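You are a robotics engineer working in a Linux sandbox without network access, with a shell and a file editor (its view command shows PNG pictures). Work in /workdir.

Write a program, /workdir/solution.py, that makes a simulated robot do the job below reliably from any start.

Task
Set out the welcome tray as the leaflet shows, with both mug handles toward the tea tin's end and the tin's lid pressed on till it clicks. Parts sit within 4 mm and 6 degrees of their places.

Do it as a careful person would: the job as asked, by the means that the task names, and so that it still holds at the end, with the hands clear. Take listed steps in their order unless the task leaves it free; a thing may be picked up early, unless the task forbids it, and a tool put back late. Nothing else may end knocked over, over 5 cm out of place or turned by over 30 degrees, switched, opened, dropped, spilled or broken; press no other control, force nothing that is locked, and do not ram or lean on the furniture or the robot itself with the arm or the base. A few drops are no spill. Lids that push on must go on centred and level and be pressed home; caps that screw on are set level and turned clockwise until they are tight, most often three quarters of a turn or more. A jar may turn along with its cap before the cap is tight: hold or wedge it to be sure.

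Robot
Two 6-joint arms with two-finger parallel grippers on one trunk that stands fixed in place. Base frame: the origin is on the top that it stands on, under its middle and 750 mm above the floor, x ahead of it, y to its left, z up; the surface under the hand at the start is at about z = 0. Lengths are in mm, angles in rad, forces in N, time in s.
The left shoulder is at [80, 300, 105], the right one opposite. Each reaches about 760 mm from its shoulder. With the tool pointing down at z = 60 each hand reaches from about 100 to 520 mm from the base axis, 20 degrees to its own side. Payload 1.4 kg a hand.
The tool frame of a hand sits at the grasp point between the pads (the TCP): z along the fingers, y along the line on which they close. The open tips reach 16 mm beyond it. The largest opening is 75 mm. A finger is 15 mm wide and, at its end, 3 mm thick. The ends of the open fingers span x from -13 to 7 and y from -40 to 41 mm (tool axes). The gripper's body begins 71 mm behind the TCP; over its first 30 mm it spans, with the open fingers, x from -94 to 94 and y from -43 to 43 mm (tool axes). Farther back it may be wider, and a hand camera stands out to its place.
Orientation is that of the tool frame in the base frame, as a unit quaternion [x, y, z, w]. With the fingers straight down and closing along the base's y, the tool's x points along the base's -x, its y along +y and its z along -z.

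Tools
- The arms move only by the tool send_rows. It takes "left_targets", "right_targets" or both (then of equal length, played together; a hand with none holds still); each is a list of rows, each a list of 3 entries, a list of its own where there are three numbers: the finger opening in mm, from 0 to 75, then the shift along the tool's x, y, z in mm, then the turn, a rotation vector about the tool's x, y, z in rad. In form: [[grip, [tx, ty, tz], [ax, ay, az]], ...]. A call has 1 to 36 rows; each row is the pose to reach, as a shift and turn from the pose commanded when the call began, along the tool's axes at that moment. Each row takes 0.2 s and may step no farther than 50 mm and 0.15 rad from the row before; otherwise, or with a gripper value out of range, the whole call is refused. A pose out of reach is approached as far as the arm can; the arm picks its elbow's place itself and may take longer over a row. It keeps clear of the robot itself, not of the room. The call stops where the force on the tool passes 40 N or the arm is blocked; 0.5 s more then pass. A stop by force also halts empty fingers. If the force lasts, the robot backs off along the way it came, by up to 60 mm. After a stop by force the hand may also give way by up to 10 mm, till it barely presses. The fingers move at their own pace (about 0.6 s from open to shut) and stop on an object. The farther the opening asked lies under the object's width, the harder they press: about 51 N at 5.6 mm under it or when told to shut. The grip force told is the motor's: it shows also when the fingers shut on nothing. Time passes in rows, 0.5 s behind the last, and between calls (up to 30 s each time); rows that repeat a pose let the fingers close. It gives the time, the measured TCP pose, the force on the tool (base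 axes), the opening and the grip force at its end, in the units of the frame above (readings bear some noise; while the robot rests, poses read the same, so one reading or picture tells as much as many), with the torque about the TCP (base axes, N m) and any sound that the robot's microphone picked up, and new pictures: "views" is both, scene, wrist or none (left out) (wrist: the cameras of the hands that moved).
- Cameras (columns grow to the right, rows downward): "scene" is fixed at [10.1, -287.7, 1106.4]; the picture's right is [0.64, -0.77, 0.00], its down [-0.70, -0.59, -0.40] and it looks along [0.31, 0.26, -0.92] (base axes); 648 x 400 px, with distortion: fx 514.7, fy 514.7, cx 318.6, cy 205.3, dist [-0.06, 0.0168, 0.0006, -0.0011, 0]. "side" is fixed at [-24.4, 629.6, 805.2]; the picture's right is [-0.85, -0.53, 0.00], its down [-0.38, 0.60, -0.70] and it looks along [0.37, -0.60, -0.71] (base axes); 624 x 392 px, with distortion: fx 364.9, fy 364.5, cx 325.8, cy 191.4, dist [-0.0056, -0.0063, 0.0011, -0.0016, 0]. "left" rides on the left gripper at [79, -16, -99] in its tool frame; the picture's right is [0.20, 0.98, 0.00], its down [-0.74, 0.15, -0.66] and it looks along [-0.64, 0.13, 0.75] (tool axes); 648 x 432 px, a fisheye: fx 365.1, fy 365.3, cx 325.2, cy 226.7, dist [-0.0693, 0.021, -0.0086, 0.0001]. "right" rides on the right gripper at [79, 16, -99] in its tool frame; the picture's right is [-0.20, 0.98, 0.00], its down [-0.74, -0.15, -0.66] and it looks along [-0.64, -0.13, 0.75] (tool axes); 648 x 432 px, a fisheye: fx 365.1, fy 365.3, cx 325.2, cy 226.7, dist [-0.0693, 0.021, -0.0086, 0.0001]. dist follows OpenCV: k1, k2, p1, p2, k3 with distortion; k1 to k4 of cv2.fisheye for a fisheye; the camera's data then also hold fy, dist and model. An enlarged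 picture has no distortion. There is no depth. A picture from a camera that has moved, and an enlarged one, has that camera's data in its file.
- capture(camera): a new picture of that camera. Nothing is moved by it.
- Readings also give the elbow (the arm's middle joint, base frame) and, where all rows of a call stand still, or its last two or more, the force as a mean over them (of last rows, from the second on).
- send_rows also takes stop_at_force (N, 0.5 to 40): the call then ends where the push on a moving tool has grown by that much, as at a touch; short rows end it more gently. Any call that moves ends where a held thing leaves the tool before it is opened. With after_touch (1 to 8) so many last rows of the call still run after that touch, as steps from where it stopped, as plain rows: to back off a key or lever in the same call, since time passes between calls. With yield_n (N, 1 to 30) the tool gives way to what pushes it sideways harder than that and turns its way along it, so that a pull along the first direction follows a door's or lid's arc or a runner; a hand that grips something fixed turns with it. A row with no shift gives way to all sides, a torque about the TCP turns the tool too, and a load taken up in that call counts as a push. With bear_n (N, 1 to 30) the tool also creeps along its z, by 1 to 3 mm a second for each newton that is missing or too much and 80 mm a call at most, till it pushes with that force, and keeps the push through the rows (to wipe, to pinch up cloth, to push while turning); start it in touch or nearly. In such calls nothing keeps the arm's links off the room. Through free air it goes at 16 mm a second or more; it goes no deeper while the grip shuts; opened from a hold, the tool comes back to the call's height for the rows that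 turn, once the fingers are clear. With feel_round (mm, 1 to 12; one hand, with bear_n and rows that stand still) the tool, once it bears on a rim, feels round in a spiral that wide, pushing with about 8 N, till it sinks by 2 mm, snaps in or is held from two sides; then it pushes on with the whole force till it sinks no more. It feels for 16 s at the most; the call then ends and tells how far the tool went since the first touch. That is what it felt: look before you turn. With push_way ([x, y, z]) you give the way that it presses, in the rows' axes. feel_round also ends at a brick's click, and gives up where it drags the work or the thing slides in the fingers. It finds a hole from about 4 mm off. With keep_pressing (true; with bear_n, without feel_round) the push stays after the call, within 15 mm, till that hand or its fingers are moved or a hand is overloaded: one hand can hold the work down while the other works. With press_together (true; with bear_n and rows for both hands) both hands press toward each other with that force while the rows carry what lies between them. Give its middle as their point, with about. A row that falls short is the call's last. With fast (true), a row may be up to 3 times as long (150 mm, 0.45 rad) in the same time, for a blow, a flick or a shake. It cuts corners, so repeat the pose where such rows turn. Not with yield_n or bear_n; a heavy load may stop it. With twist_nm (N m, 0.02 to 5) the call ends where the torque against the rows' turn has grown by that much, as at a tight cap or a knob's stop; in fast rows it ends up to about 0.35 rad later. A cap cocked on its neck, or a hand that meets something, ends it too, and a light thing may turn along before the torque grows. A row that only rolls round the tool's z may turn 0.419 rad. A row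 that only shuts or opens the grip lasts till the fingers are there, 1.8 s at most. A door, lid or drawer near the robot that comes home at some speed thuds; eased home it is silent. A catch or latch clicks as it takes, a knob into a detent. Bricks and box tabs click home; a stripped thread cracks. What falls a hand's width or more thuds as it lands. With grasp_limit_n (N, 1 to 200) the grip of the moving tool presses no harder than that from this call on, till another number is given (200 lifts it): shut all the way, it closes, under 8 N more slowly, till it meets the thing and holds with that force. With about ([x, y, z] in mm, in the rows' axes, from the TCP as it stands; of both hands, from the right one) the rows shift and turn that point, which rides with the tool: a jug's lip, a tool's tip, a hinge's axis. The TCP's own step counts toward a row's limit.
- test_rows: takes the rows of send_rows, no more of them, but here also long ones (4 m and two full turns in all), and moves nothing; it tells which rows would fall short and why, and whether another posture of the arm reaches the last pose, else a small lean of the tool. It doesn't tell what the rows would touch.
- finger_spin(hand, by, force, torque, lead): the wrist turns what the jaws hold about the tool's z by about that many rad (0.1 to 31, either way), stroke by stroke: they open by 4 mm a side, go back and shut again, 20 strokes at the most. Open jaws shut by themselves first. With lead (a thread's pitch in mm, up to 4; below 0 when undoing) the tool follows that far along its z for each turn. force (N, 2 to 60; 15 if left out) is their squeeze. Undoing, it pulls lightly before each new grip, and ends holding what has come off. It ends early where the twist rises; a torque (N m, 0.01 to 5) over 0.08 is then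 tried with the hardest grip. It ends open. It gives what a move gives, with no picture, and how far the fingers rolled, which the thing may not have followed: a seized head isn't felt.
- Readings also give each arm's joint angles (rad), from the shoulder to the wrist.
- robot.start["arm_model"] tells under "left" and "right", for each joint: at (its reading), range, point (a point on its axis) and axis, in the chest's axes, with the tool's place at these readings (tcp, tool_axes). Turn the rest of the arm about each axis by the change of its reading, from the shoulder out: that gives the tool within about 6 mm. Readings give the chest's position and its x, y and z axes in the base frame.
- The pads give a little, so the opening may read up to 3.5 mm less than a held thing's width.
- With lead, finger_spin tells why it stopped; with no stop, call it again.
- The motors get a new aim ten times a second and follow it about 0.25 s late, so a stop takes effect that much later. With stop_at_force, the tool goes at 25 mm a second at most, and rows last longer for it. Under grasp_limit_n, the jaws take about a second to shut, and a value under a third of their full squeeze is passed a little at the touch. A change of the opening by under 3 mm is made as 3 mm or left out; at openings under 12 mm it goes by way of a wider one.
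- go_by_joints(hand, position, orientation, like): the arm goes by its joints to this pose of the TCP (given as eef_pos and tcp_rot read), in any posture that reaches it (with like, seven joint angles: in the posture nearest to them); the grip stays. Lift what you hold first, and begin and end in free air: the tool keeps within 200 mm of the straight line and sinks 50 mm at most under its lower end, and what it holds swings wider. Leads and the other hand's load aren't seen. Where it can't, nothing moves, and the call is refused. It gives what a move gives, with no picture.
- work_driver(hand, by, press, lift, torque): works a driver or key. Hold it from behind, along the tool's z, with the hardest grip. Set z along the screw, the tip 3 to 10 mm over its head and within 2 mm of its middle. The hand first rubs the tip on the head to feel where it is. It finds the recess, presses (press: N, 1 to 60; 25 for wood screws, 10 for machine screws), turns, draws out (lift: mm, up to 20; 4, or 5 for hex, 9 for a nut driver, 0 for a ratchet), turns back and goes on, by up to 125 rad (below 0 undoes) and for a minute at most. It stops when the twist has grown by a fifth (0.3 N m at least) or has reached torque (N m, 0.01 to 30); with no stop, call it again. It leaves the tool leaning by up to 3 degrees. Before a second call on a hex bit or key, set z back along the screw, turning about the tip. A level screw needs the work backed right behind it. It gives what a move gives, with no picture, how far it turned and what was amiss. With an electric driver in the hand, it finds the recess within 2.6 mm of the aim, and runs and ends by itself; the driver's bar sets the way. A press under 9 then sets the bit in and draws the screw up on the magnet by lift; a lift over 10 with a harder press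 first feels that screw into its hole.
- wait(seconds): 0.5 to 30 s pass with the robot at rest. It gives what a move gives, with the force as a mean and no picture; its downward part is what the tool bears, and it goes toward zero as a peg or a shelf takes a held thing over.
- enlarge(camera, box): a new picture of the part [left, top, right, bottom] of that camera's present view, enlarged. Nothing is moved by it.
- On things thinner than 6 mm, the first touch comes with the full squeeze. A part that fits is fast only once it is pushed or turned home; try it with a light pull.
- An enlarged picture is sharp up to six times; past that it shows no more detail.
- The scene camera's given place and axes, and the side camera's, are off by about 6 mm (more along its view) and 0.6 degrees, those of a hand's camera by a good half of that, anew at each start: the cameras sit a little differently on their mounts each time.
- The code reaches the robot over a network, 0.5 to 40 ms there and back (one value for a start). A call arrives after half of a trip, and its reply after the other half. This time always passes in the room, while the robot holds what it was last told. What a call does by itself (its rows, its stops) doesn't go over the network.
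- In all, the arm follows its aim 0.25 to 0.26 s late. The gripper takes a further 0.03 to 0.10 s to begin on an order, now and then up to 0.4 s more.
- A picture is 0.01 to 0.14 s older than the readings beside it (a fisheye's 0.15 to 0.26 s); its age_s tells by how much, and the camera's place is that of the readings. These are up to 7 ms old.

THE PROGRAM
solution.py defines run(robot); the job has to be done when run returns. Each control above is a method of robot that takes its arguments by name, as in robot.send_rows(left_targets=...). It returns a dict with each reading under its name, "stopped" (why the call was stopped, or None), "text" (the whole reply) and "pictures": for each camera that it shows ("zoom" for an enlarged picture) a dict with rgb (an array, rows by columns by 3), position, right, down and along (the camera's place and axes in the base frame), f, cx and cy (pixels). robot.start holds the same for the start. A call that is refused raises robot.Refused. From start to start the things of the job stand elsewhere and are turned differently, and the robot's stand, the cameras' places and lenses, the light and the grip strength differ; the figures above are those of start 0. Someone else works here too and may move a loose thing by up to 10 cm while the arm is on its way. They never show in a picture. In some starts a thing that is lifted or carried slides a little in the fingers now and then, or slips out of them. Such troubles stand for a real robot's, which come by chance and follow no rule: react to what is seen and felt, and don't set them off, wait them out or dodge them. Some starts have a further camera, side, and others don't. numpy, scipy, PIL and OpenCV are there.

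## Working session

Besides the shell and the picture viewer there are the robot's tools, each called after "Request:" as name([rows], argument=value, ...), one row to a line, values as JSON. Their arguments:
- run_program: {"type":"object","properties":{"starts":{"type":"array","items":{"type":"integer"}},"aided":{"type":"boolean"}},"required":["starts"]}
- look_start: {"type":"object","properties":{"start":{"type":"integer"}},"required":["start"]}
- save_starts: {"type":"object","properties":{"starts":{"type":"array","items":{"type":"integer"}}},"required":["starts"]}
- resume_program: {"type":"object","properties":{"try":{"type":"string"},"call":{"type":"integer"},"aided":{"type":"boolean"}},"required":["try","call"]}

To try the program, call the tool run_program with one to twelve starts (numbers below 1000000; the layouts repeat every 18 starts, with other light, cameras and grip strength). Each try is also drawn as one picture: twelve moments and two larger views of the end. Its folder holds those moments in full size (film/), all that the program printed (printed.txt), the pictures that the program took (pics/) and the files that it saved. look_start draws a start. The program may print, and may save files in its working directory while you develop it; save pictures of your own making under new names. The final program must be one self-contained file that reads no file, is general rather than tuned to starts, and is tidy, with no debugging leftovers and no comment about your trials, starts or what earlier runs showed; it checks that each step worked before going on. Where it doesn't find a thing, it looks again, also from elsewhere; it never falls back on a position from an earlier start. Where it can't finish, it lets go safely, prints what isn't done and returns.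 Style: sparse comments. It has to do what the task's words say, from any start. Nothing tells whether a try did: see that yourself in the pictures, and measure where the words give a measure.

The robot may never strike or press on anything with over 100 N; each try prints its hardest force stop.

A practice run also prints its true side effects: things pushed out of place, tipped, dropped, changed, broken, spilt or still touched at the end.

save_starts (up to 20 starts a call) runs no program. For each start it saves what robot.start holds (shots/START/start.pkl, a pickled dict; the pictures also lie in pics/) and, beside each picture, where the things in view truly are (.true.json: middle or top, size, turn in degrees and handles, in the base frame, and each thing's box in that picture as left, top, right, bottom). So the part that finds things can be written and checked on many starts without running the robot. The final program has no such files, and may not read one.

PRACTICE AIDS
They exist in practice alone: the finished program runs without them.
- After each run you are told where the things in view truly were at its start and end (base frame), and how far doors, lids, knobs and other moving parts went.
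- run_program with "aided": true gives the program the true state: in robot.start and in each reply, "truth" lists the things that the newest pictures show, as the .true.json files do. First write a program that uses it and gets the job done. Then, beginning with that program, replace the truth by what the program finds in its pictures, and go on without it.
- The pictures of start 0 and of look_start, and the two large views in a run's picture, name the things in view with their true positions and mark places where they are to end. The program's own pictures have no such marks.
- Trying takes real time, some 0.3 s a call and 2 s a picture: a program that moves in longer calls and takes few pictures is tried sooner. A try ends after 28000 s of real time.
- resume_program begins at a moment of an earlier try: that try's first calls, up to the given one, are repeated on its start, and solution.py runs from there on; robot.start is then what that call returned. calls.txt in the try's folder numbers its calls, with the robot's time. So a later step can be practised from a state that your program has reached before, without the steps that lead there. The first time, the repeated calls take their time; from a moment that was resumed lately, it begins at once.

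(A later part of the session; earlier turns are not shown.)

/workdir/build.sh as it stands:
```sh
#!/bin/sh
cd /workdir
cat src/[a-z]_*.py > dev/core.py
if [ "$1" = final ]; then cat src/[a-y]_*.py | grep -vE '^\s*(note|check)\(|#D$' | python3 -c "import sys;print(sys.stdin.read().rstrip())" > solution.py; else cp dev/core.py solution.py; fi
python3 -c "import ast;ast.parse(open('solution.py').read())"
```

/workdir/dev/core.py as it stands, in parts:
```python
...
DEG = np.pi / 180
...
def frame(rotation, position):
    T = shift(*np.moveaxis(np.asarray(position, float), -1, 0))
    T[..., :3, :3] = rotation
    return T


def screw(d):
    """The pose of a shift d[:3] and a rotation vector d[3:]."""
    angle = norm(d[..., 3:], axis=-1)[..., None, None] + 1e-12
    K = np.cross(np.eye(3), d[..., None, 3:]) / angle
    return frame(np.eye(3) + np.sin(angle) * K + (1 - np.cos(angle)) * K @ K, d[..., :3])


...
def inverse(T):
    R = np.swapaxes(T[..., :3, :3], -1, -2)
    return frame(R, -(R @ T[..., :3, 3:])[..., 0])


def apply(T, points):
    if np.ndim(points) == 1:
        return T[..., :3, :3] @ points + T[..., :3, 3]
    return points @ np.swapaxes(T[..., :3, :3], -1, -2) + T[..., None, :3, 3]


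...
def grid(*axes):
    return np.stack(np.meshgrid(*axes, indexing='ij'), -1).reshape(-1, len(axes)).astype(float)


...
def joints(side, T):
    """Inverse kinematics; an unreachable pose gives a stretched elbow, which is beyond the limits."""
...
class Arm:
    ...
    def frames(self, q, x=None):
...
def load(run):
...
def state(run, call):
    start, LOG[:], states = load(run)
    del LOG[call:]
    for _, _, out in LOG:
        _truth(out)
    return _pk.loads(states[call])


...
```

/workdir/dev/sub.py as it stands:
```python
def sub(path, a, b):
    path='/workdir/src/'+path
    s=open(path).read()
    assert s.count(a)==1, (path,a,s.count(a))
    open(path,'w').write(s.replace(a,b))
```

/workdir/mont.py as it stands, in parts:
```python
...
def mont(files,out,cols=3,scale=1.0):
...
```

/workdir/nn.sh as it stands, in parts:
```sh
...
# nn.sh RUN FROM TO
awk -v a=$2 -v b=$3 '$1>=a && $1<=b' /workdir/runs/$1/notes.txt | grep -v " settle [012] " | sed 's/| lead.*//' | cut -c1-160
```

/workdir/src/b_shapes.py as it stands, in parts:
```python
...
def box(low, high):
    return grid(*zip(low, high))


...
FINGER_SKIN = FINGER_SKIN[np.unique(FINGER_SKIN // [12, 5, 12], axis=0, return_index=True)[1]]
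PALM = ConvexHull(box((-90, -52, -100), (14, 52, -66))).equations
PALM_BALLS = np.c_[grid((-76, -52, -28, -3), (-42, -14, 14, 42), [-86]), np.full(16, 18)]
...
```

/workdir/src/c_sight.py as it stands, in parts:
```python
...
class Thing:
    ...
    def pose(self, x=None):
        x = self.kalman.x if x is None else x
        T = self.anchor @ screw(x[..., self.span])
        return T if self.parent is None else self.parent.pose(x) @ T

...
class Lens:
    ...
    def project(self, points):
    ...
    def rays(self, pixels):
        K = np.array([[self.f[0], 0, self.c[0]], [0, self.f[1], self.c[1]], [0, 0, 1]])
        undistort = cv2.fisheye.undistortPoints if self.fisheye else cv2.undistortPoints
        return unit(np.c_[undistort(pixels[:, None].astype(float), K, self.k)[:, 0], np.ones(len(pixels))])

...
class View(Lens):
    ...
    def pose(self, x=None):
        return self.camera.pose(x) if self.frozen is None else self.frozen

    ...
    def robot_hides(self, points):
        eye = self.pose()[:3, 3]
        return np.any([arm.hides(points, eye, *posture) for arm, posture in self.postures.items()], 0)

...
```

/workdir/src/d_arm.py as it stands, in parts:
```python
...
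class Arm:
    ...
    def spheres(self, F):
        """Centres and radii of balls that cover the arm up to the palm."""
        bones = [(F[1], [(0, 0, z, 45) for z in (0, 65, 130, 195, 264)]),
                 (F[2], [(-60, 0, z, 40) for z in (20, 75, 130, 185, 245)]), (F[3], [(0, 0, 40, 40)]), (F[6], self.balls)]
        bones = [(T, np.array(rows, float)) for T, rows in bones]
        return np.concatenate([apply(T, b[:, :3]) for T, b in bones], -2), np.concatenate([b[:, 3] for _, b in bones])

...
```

View /workdir/v/a.png

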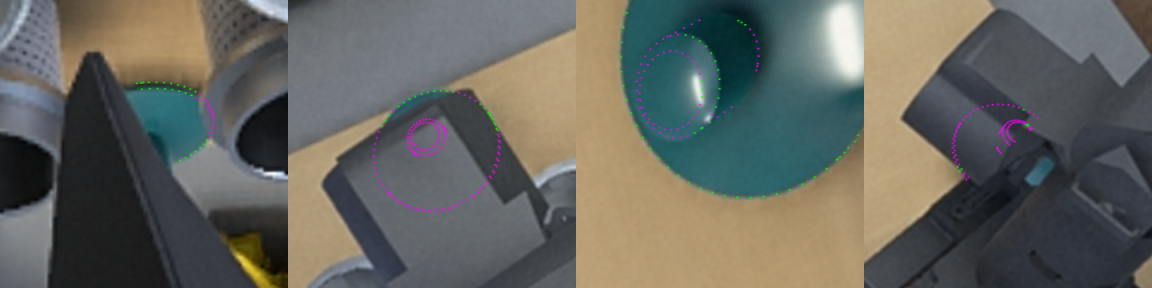

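```bash
cd /workdir && cat > dev/t25.py <<'E'
from t10 import *
ims=[]
for run,c in eval(sys.argv[1]):
    j,V=state(run,c);v=V[0];im=v.rgb[...,::-1].copy()
    px=grid(range(0,v.size[0],4),range(0,v.size[1],4));far=apply(v.pose(),1300*v.rays(px))
    m=v.robot_hides(far).reshape(-(-v.size[0]//4),-1).T.astype(np.uint8)
    m=cv2.resize(m,None,fx=4,fy=4,interpolation=cv2.INTER_NEAREST)
    cv2.drawContours(im,cv2.findContours(m,cv2.RETR_LIST,cv2.CHAIN_APPROX_NONE)[0],-1,(0,255,0),1)
    for a in j.arms:
        for k,F in enumerate(a.frames(a.q)):
            p=v.project(apply(inverse(v.pose()),F[:3,3]));cv2.putText(im,str(k),tuple(p.astype(int)),0,.5,(0,0,255),1);cv2.circle(im,tuple(p.astype(int)),2,(0,0,255),-1)
    ims.append(cv2.resize(im,(640,int(640*im.shape[0]/im.shape[1])))[:560]);ims[-1]=np.pad(ims[-1],((0,560-len(ims[-1])),(0,0),(0,0)))
mont(ims,'v/a.png',3,1)
E
python3 dev/t25.py "[('015_start9',231),('015_start9',178),('015_start9',94),('015_start14',14),('015_start17',196),('015_start17',177)]"
```

```text
(no output)
```

View /workdir/v/a.png

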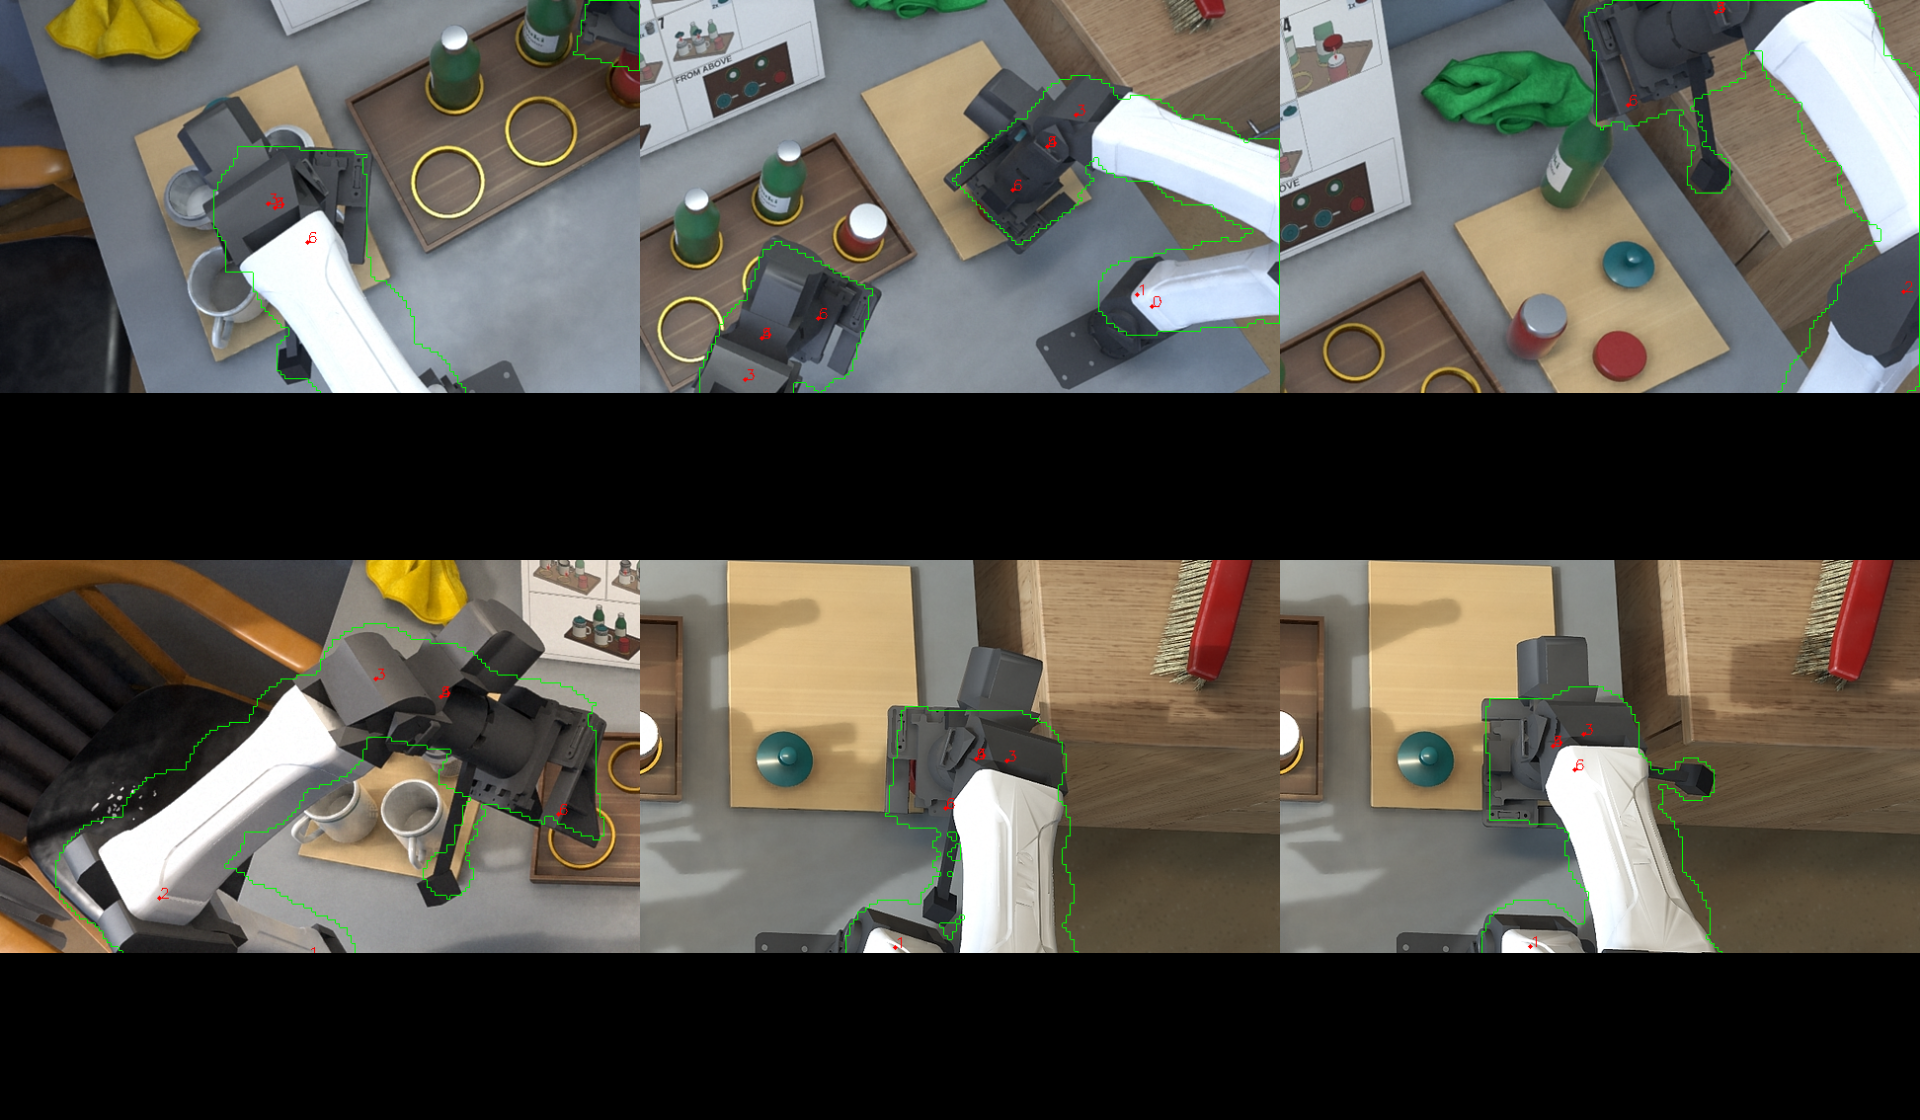

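```bash
cd /workdir && python3 - <<'E'
import sys;sys.path.insert(0,'dev')
from sub import sub
sub('d_arm.py','''        bones = [(F[1], [(0, 0, z, 45) for z in (0, 65, 130, 195, 264)]),
                 (F[2], [(-60, 0, z, 40) for z in (20, 75, 130, 185, 245)]), (F[3], [(0, 0, 40, 40)]), (F[6], self.balls)]
''','''        bones = [(F[1], [(0, 0, z, 45) for z in (0, 65, 130, 195, 264)]),
                 (F[2], [(-60, 0, z, 40) for z in (20, 75, 130, 185, 245)]),
                 (F[3], [(0, 0, 40, 40), (-40, 0, 70, 40), (-70, 0, 74, 40)]), (F[6], self.balls)]
''')
sub('b_shapes.py','box((-90, -52, -100), (14, 52, -66))','box((-94, -52, -100), (14, 52, -66))')
E
./build.sh;python3 dev/t25.py "[('015_start9',231),('015_start9',178),('015_start9',137),('015_start14',14),('015_start17',196),('015_start17',177)]"; python3 -c "
import cv2,numpy as np
a=cv2.imread('v/a.png');cv2.imwrite('v/a.png',np.vstack([a[:392],a[560:952]]))"
```

```text
(no output)
```

View /workdir/v/a.png

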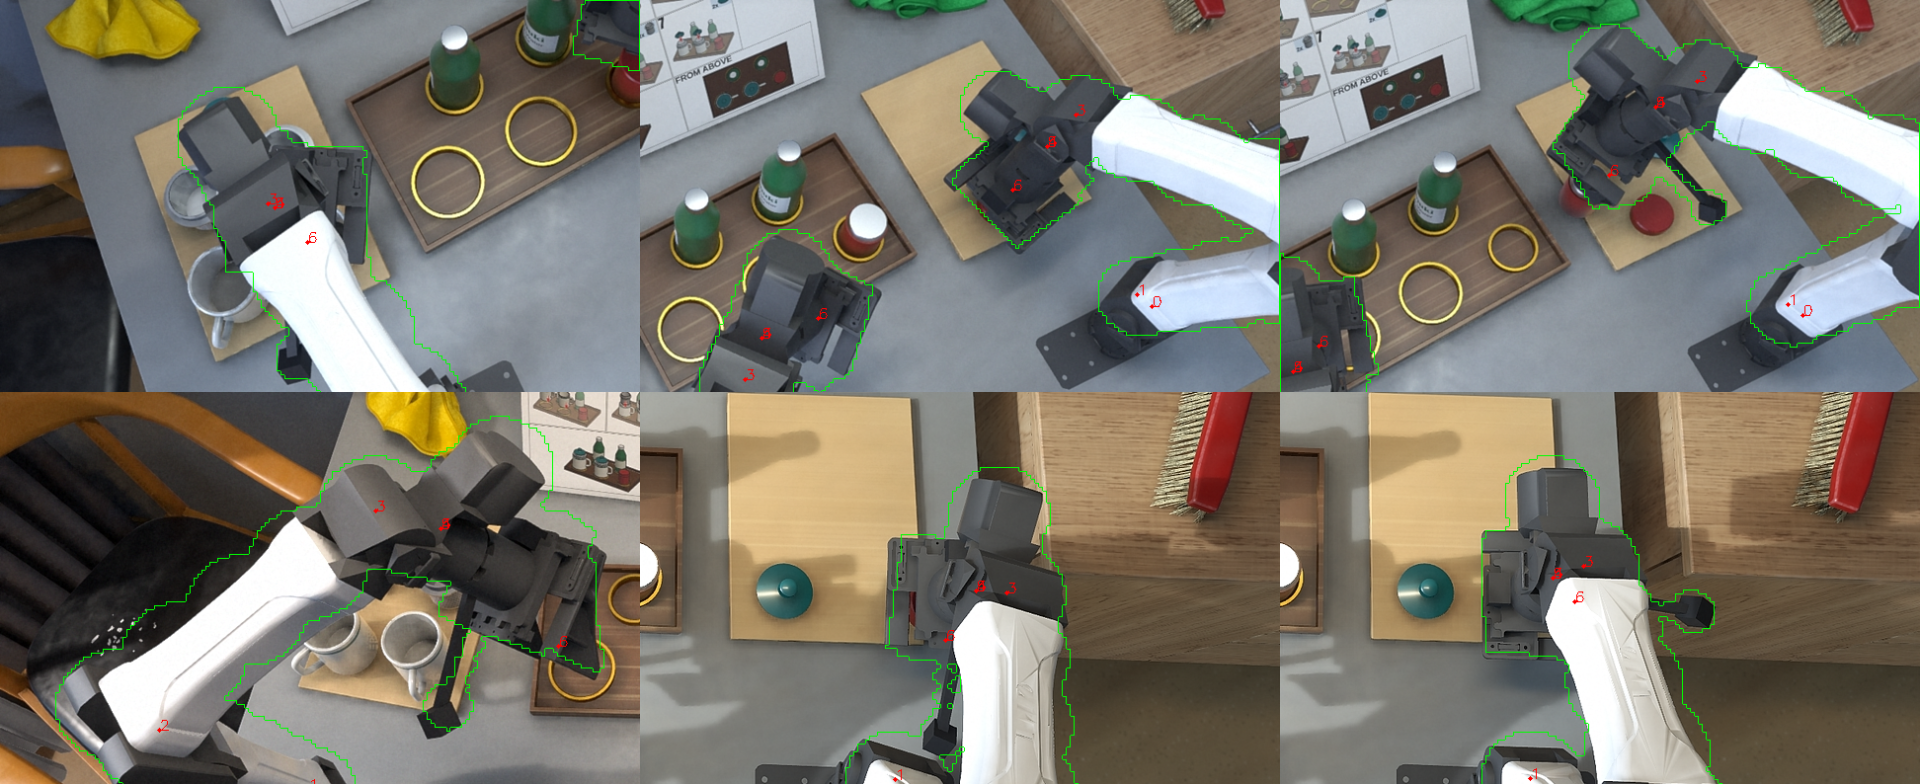

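```bash
cd /workdir && grep -n -B7 -A3 "TROUBLE" runs/015_start13/notes.txt | cut -c1-220
```

```text
98-128 down bottle true [215.0, 60.0, 92.0] 0 err [2.5 4.5 1.2] 0.6 | miss [ 0.8 -0.6 -0.5] 0.2 0.0 | host [1.  5.4 3.1] 0.5 | lead [-1.9  3.8 -1.5  0.7  0.2 -1.9]
99-134 follow bottle 0.61 210 2
100-134 released bottle true [215.0, 61.0, 92.0] 0 err [2.6 3.8 1.5] 0.8 | miss [ 0.7 -0.3 -0.2] 0.2 0.0 | host [1.  5.3 3.2] 0.5 | lead [-1.9  3.8 -1.5  0.7  0.2 -1.9]
101-134 plan tin 1.2 left direct [-61.9  39.2  70.7  39.8  -2.   -6.4] 9
102-140 follow tin 0.68 161 2
103-140 follow tin lid 0.73 86 2
104-140 follow infuser lid 0.56 107 2
105:142 TROUBLE something is in the way of the left hand
106-144 plan tin 1.1 left direct [-61.8  50.6  46.6  60.7  -1.2  -6.9] 8
107-149 follow tin 0.65 190 2
108-149 follow tin lid 0.74 62 2
--
339-479 settle 1 0.5 0.2
340-484 follow infuser lid 0.52 157 2
341-484 down infuser lid true [284.0, -20.0, 119.0] 0 err [ 5.5  5.  -0. ] 0.4 | miss [-0.1  0.3 -0.3] 0.1 0.0 | host [4.3 4.8 0.6] 0.3 | lead [-2.2 -0.8 -0.4 -3.8 -2.9  1.7]
342-490 follow infuser lid 0.52 207 2
343-490 released infuser lid true [284.0, -20.0, 119.0] 0 err [5.2 5.3 0.3] 0.3 | miss [-0.4  0.7 -0.1] 0.0 0.0 | host [4.4 4.7 0.6] 0.3 | lead [-2.2 -0.8 -0.4 -3.8 -2.9  1.7]
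344-490 plan infuser lid 0.1 left direct [19.8 21.5 97.9 48.7  1.  -0.4] 4
345-495 follow infuser lid 0.56 131 2
346:497 TROUBLE something is in the way of the left hand
347-499 plan infuser lid 0.1 left direct [19.9 21.5 98.  48.9  0.7 -0.5] 4
348-504 follow infuser lid 0.58 133 2
349-507 settle 2 0.8 0.5
```

```bash
cd /workdir && grep -E " (down|released|review|hover) (infuser|mug)" runs/015_start15/notes.txt | sed 's/| lead.*//' | cut -c1-200
```

```text
252 hover mug true [263.0, 9.0, 85.0] 1 err [13.4 -1.  -0.5] -1.5 | miss [ 0.1  4.1 31.1] 0.9 0.2 | host [12.9 -0.9  2.5] -0.6 
258 hover mug true [262.0, 6.0, 69.0] 1 err [13.6 -0.9  0.8] -0.8 | miss [-0.7  0.4 16.4] 0.1 0.2 | host [13.  -0.8  2.5] -0.6 
265 down mug true [263.0, 5.0, 53.0] 0 err [13.1 -0.   1. ] -0.4 | miss [0.1 0.2 0.7] 0.4 0.2 | host [13.  -0.8  2.5] -0.6 
271 released mug true [263.0, 5.0, 53.0] 0 err [12.6 -0.8  1.4] -1.3 | miss [-0.4 -0.6  1.1] 0.5 0.3 | host [12.9 -0.9  2.5] -0.6 
295 hover mug true [277.0, -9.0, 84.0] 0 err [13.4 -0.8  1.2] -0.3 | miss [-0.9  0.4 31.9] 0.2 0.2 | host [13.2 -0.6  2.5] -0.5 
300 hover mug true [278.0, -11.0, 67.0] 0 err [13.5  0.1  1.4] -0.2 | miss [ 0.3 -1.1 15. ] 0.5 0.3 | host [13.1 -0.4  2.6] -0.5 
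306 down mug true [277.0, -10.0, 53.0] 0 err [13.3 -0.6  0.6] -0.5 | miss [-1.  -0.3  0.4] 0.2 0.1 | host [13.1 -0.4  2.6] -0.5 
312 released mug true [277.0, -10.0, 53.0] 0 err [13.  -0.5  0.8] -0.8 | miss [-1.2 -0.5  0.4] 0.2 0.3 | host [13.2 -0.4  2.6] -0.5 
339 hover mug true [277.0, 112.0, 85.0] 1 err [14.4 -0.4 -1.1] -0.7 | miss [-0.3  2.3 30.5] 0.8 0.0 | host [12.4 -0.9  2.2] -0.7 
345 hover mug true [277.0, 109.0, 71.0] 1 err [15.   0.8 -2.2] -1.0 | miss [-0.7 -0.2 15.5] 0.4 0.3 | host [12.6 -0.5  2. ] -0.7 
352 down mug true [279.0, 112.0, 53.0] 1 err [14.1 -0.8 -2.2] -0.6 | miss [ 0.7  1.8 -2.3] 0.6 0.1 | host [12.6 -0.6  2. ] -0.7 
358 released mug true [279.0, 111.0, 53.0] 0 err [13.5 -0.   1.2] -0.5 | miss [0.3 1.3 0.8] 0.3 0.2 | host [12.6 -0.6  2. ] -0.7 
381 hover infuser true [275.0, 6.0, 147.0] 1 err [14.6 -0.2  0.7] 0.3 | miss [-1.1  1.3 72.1] 0.9 0.0 | host [12.9 -0.   0.6] -1.2 
386 hover infuser true [275.0, 4.0, 136.0] 1 err [14.5  0.1  0.4] -0.4 | miss [-0.9 -1.  60.8] 0.1 0.0 | host [12.9  0.1  0.6] -1.3 
396 down infuser true [277.0, 6.0, 75.0] 0 err [13.3 -0.1  0.8] 0.9 | miss [-0.2  1.   0.2] 0.3 0.0 | host [12.9  0.   0.6] -1.3 
402 released infuser true [277.0, 6.0, 75.0] 0 err [13.6 -0.1  1.1] 1.2 | miss [-0.2  0.9  0.5] 0.6 0.0 | host [12.9  0.   0.6] -1.2 
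425 hover infuser true [278.0, 128.0, 147.0] 1 err [15.7 -0.3  1.1] 0.3 | miss [-0.4  1.7 72.2] 0.9 0.0 | host [14.4  0.4  0.9] -0.5 
433 hover infuser true [278.0, 126.0, 135.0] 0 err [15.9  0.3  0.5] 0.6 | miss [-0.1  0.1 59.5] 0.1 0.0 | host [14.6  0.2  1. ] -0.5 
444 down infuser true [277.0, 128.0, 75.0] 0 err [15.3  0.2  0.6] 0.5 | miss [-1.6  2.  -0.3] 0.2 0.0 | host [14.6 -0.8  1. ] -0.5 
450 released infuser true [277.0, 128.0, 75.0] 0 err [15.1  0.2  1. ] 1.0 | miss [-2.   2.   0.1] 0.4 0.0 | host [14.5  0.2  0.9] -0.5 
473 hover infuser lid true [279.0, 5.0, 143.0] 1 err [14.   0.2  1.1] -0.2 | miss [ 1.4 -1.2 24.5] 0.7 0.0 | host [14.1  0.2  0.9] 0.7 
477 hover infuser lid true [276.0, 6.0, 130.0] 1 err [14.5 -0.3  0.5] 0.3 | miss [-1.3 -0.7 10.8] 0.8 0.0 | host [14.1  0.2  1. ] 0.7 
487 down infuser lid true [278.0, 6.0, 119.0] 0 err [13.7  0.1 -0. ] 0.8 | miss [ 0.1 -0.2 -0.7] 0.3 0.0 | host [14.1  0.2  1. ] 0.7 
493 released infuser lid true [278.0, 6.0, 119.0] 0 err [14.5  0.6 -0.1] 0.6 | miss [ 0.8  0.4 -0.8] 0.1 0.0 | host [14.2  0.2  1. ] 0.7 
518 hover infuser lid true [276.0, 130.0, 142.0] 1 err [15.4  0.5  1. ] 0.5 | miss [-0.8  1.9 23.1] 0.9 0.0 | host [14.4  0.4  1.2] 1.0 
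523 hover infuser lid true [276.0, 128.0, 130.0] 0 err [15.4  0.1  1.2] 1.1 | miss [-0.7 -0.5 11.4] 0.2 0.0 | host [14.4  0.3  1.2] 1.0 
531 down infuser lid true [276.0, 130.0, 119.0] 0 err [15.7 -0.   0.5] 0.8 | miss [-0.3  1.3 -0.3] 0.2 0.0 | host [14.4  0.3  1.2] 1.0 
537 released infuser lid true [277.0, 130.0, 119.0] 0 err [14.9 -0.2  0.5] 0.7 | miss [-0.   1.2 -0.3] 0.4 0.0 | host [14.4  0.3  1.2] 1.0 
544 review mug true [277.0, -10.0, 53.0] 0 err [13.1 -0.4  1.1] -1.4 | miss [-1.4 -0.3  0.6] 0.2 0.8 | host [13.5 -0.7  2.5] -0.5
544 review mug true [279.0, 111.0, 53.0] 0 err [14.5 -0.1  0.8] -0.1 | miss [0.6 0.8 0.4] 0.4 0.4 | host [13.5 -0.6  2.5] -0.6
544 review infuser true [277.0, 6.0, 75.0] 0 err [14.2 -0.4  0.6] 0.6 | miss [ 0.5  1.1 -0.3] 0.4 0.0 | host [13.1 -0.3  1. ] -1.4
544 review infuser true [277.0, 128.0, 75.0] 0 err [14.3 -0.   0.9] 0.9 | miss [-2.3  1.7  0.1] 0.4 0.0 | host [14.3 -0.1  0.8] -0.1
544 review infuser lid true [278.0, 6.0, 119.0] 0 err [14.1  0.2  0.5] 0.5 | miss [0.8 0.5 0.1] 0.2 0.0 | host [14.  -0.3  0.7] 0.5
544 review infuser lid true [277.0, 130.0, 119.0] 0 err [14.6 -0.2  0.3] 0.7 | miss [-0.2  1.3 -0.3] 0.3 0.0 | host [14.3  0.2  0.9] 0.9
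```

```bash
cd /workdir && cat > dev/t26.py <<'E'
from t10 import *
start,L,ST=load(sys.argv[1]);C={}
for i,(n,k,o) in enumerate(L[:int(sys.argv[3])]):
    if n!='send_rows': continue
    s='left' if 'left_targets' in k else 'right';side=1 if s=='left' else -1
    P=lambda o:frame(Rotation.from_quat(o[s+'_tcp_rot']).as_matrix(),o[s+'_eef_pos'])
    r=k[s+'_targets'][-1];C[s]=C.get(s,P(start))@screw(np.r_[r[1],r[2]])
    if i>=int(sys.argv[2]): print(i,s,len(k[s+'_targets']),'pos',o[s+'_eef_pos'],'q',(joints(side,P(o))/DEG).round(1),'lead',((joints(side,C[s])-joints(side,P(o)))*1000).round(),'F',o[s+'_contact_force'],o['stopped'],o.get('heard'))
E
python3 dev/t26.py 015_start13 130 152; python3 dev/t26.py 015_start13 488 503
```

```text
130 right 9 pos [214.0, 32.6, 210.8] q [63.8 10.1 74.6 70.3 -4.5 -6.1] lead [ -5.  -1. -11.   6.  -9.  -6.] F [-2.1, -2.0, -2.8] None None
134 right 20 pos [251.0, -331.1, 259.6] q [-13.  -29.3  97.2  78.2  -7.2 -10.7] lead [ 2. -2. -0.  9. -2. -2.] F [0.0, 0.8, 0.4] None None
135 left 22 pos [309.1, -116.9, 106.3] q [-59.2  31.   71.2  48.9  -1.9  -6.3] lead [-50. -13.  49. -63.   1.   0.] F [-1.0, 2.7, -0.8] None None
136 left 4 pos [309.1, -116.9, 106.3] q [-59.2  31.   71.2  48.9  -1.9  -6.3] lead [-50. -13.  49. -63.   1.   0.] F [-1.3, 2.3, -1.0] None None
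140 left 3 pos [312.5, -124.4, 101.4] q [-59.   31.5  72.   46.1  -1.   -6.9] lead [-49. -17.  59. -61.  -1.  -5.] F [1.0, -2.1, 0.9] None None
141 left 2 pos [302.7, -130.0, 91.6] q [-60.3  31.   75.2  43.   -1.   -7. ] lead [-54. -26.  53. -59.  -8.  -2.] F [1.2, -2.0, 0.7] None None
142 left 4 pos [310.4, -125.6, 103.3] q [-59.3  31.2  72.1  46.1  -1.1  -7. ] lead [-46. -19.  58. -60.  -4.  -2.] F [-0.8, 1.1, -0.8] None None
143 left 7 pos [328.7, -104.0, 110.6] q [-56.5  32.   68.4  51.7  -1.8  -5.8] lead [-46. -13.  45. -46.  -5.  -5.] F [-1.4, 1.3, -0.8] None None
144 left 8 pos [316.4, -129.2, 117.0] q [-58.9  46.9  40.3  71.8  -1.1  -7. ] lead [-53. -38.  95. -72.   2.  -2.] F [-2.1, 3.2, -1.3] None None
145 left 4 pos [316.4, -129.3, 117.0] q [-58.9  47.   40.2  71.8  -1.1  -7. ] lead [-53. -38.  96. -73.   2.  -2.] F [-0.5, 2.5, -1.0] None None
149 left 4 pos [316.5, -133.3, 107.7] q [-59.   47.8  40.8  70.6  -0.9  -7.1] lead [-52. -31.  89. -73.   0.  -3.] F [-0.5, 1.3, 0.9] None None
150 left 2 pos [300.2, -149.0, 101.9] q [-61.6  47.1  43.8  67.   -1.   -7. ] lead [-54. -42.  87. -74.  -4.  -2.] F [3.8, -6.5, 2.7] None None
151 left 2 pos [297.0, -147.5, 102.0] q [-61.7  46.2  45.3  66.5  -0.8  -6.9] lead [-56. -46.  93. -73. -10.  -3.] F [0.6, -1.0, 0.9] None None
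490 left 24 pos [394.2, 431.6, 83.3] q [21.5 17.9 92.5 57.5 -0.1 -0.6] lead [-38.   2.  60. -66.  24.   8.] F [-1.4, -0.9, 0.3] None None
491 left 4 pos [394.2, 431.5, 83.4] q [21.5 17.9 92.4 57.5 -0.1 -0.6] lead [-38.   2.  61. -67.  24.   9.] F [-0.5, -0.8, -0.1] None None
495 left 4 pos [393.5, 432.0, 71.9] q [21.5 18.6 94.1 55.7 -0.3 -0.7] lead [-36.   6.  58. -64.  18.   5.] F [-0.3, 0.3, 0.9] None None
496 left 2 pos [394.3, 427.3, 60.1] q [20.9 18.9 96.4 53.2 -0.  -0.5] lead [-42.   9.  51. -62.  27.   6.] F [-0.1, -0.6, 0.4] None None
497 left 4 pos [393.8, 435.6, 70.1] q [22.1 19.4 93.5 55.9 -0.1 -0.3] lead [-38.   0.  52. -54.  16.  -1.] F [-1.6, -1.2, -0.2] None None
498 left 7 pos [389.3, 448.3, 95.8] q [23.7 18.3 89.  60.8 -1.4 -0.9] lead [-37. -12.  56. -55.  19.   1.] F [-1.1, -0.3, -0.8] None None
499 left 4 pos [391.5, 436.8, 81.8] q [22.1 18.6 91.8 58.4 -0.8 -0.6] lead [-39.  -4.  65. -63.  30.   7.] F [0.8, 1.4, 1.1] None None
500 left 4 pos [391.5, 436.8, 81.7] q [22.1 18.6 91.8 58.3 -0.8 -0.6] lead [-39.  -4.  65. -62.  30.   7.] F [0.7, 0.3, 0.9] None None
```

```bash
cd /workdir && python3 dev/t26.py 015_start13 0 136 | grep left | cut -c1-170; python3 - <<'E'
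import sys;sys.path.insert(0,'dev')
from core import *
start,L,ST=load('015_start13')
for i in range(55,66):
    if L[i][0]=='send_rows': print(i,L[i][2]['text'][:400].replace('\n',' | '))
E
```

```text
0 left 9 pos [395.3, 297.2, 238.6] q [-0.4  5.1 73.7 75.8  0.1 -0.4] lead [ 1. -5. -9.  1.  1. -1.] F [1.0, 0.2, 1.3] None None
2 left 9 pos [250.0, 330.1, 260.5] q [ 12.5 -29.2  96.8  78.7   6.8  10.4] lead [ 7. -6.  7.  0. 10.  6.] F [-0.3, -0.9, 1.3] None None
5 left 12 pos [126.0, 139.1, 253.2] q [-40.9 -32.8 102.6  82.9  19.8 -32.1] lead [-11.  -2.  11. -16.  -1.  -9.] F [0.0, 0.1, 0.8] None None
10 left 17 pos [366.4, 119.9, 236.9] q [-15.3   1.4  85.4  73.3  17.9 -91.3] lead [ 2.  7. -9. -1.  1.  0.] F [-1.1, 0.6, 0.6] None None
14 left 11 pos [349.9, 343.4, 252.3] q [ 16.1  -8.5  85.7  82.3  -1.9 -89.5] lead [ 8. -9.  1.  7. -0.  7.] F [0.3, 0.2, -0.8] None None
17 left 31 pos [254.5, 479.9, 237.6] q [ 28.2 -13.   93.7  81.9  -8.1  82.1] lead [ 5. -2.  4.  0.  3.  6.] F [0.4, -0.6, 1.3] None None
20 left 25 pos [302.9, 275.2, 233.9] q [ -2.2 -14.1  92.1  81.4  -6.7 -53. ] lead [-3. -3. -2. -1.  2. -4.] F [0.5, 1.0, -0.4] None None
23 left 14 pos [249.4, 329.7, 260.0] q [ 12.4 -29.4  97.   78.7   6.7  10.3] lead [ 9. -2.  4. -4. 11.  8.] F [0.8, -1.1, 0.1] None None
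59 left 17 pos [142.5, 213.9, 122.4] q [-65.8 -63.5 140.   68.2 -20.6 -26.5] lead [-99. -48.  67. -21. -39. -49.] F [1.6, 0.4, -1.6] None None
135 left 22 pos [309.1, -116.9, 106.3] q [-59.2  31.   71.2  48.9  -1.9  -6.3] lead [-50. -13.  49. -63.   1.   0.] F [-1.0, 2.7, -0.8] None None
55 time_s: 129.2 | left_eef_pos: [249.4, 330.1, 259.9] | left_tcp_rot: [0.0, 0.956, 0.001, 0.295] | left_contact_force: [-0.1, -0.8, -0.3] | left_wrist_torque: [0.02, 0.01, 0.03] | left_width: 75.1 | left_grip_force: 0.0 | left_joint angles: [-0.22, -0.513, 0.0, 1.693, 1.374, 1.45, -0.183] | left_elbow: [-46.9, 276.1, 335.0] | right_eef_pos: [399.7, -172.1, 167.7] | right_tcp_rot: [-0.101, 0.952, 0.039, 0.287] | right_con
56 time_s: 130.9 | left_eef_pos: [249.4, 330.1, 259.9] | left_tcp_rot: [0.0, 0.956, 0.001, 0.295] | left_contact_force: [0.1, -0.4, -0.5] | left_mean force: [0.15, -0.07, 0.09] | left_wrist_torque: [0.0, 0.0, 0.05] | left_width: 75.1 | left_grip_force: 0.0 | left_joint angles: [-0.22, -0.513, 0.0, 1.693, 1.374, 1.45, -0.183] | left_elbow: [-46.9, 276.1, 335.0] | right_eef_pos: [399.5, -171.8, 167.7] | right_tcp_rot: [-0.1
57 time_s: 132.1 | left_eef_pos: [249.4, 330.1, 259.9] | left_tcp_rot: [0.0, 0.956, 0.001, 0.295] | left_contact_force: [0.9, -0.9, 0.1] | left_wrist_torque: [0.01, 0.01, 0.02] | left_width: 75.1 | left_grip_force: 0.0 | left_joint angles: [-0.22, -0.513, 0.0, 1.693, 1.374, 1.45, -0.183] | left_elbow: [-46.9, 276.1, 335.0] | right_eef_pos: [400.9, -171.8, 168.9] | right_tcp_rot: [-0.102, 0.951, 0.039, 0.29] | right_contac
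58 time_s: 134.1 | left_eef_pos: [249.4, 330.1, 259.9] | left_tcp_rot: [0.0, 0.956, 0.001, 0.295] | left_contact_force: [0.0, -0.1, 0.0] | left_wrist_torque: [0.01, -0.01, 0.05] | left_width: 75.1 | left_grip_force: 0.1 | left_joint angles: [-0.22, -0.513, 0.0, 1.693, 1.374, 1.45, -0.183] | left_elbow: [-46.9, 276.1, 335.0] | right_eef_pos: [399.9, -171.4, 195.3] | right_tcp_rot: [-0.103, 0.949, 0.04, 0.294] | right_conta
59 time_s: 138.0 | left_eef_pos: [142.5, 213.9, 122.4] | left_tcp_rot: [0.265, 0.901, -0.097, 0.329] | left_contact_force: [1.6, 0.4, -1.6] | left_wrist_torque: [-0.08, -0.03, -0.06] | left_width: 75.1 | left_grip_force: 0.0 | left_joint angles: [1.148, -1.108, 0.0, 2.443, 1.192, 1.929, 0.461] | left_elbow: [-29.0, 496.9, 222.8] | left hand out of reach, approached as far as the arm can: row 15 (row 15: the arm would 
64 time_s: 147.0 | left_eef_pos: [142.3, 213.6, 122.4] | left_tcp_rot: [0.263, 0.901, -0.098, 0.329] | left_contact_force: [1.0, -0.7, 0.1] | left_wrist_torque: [-0.02, 0.01, -0.03] | left_width: 75.1 | left_grip_force: 0.0 | left_joint angles: [1.152, -1.11, 0.0, 2.445, 1.192, 1.932, 0.469] | left_elbow: [-28.0, 498.1, 223.0] | right_eef_pos: [247.8, 170.1, 208.3] | right_tcp_rot: [-0.555, 0.773, 0.193, 0.24] | right_con
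```

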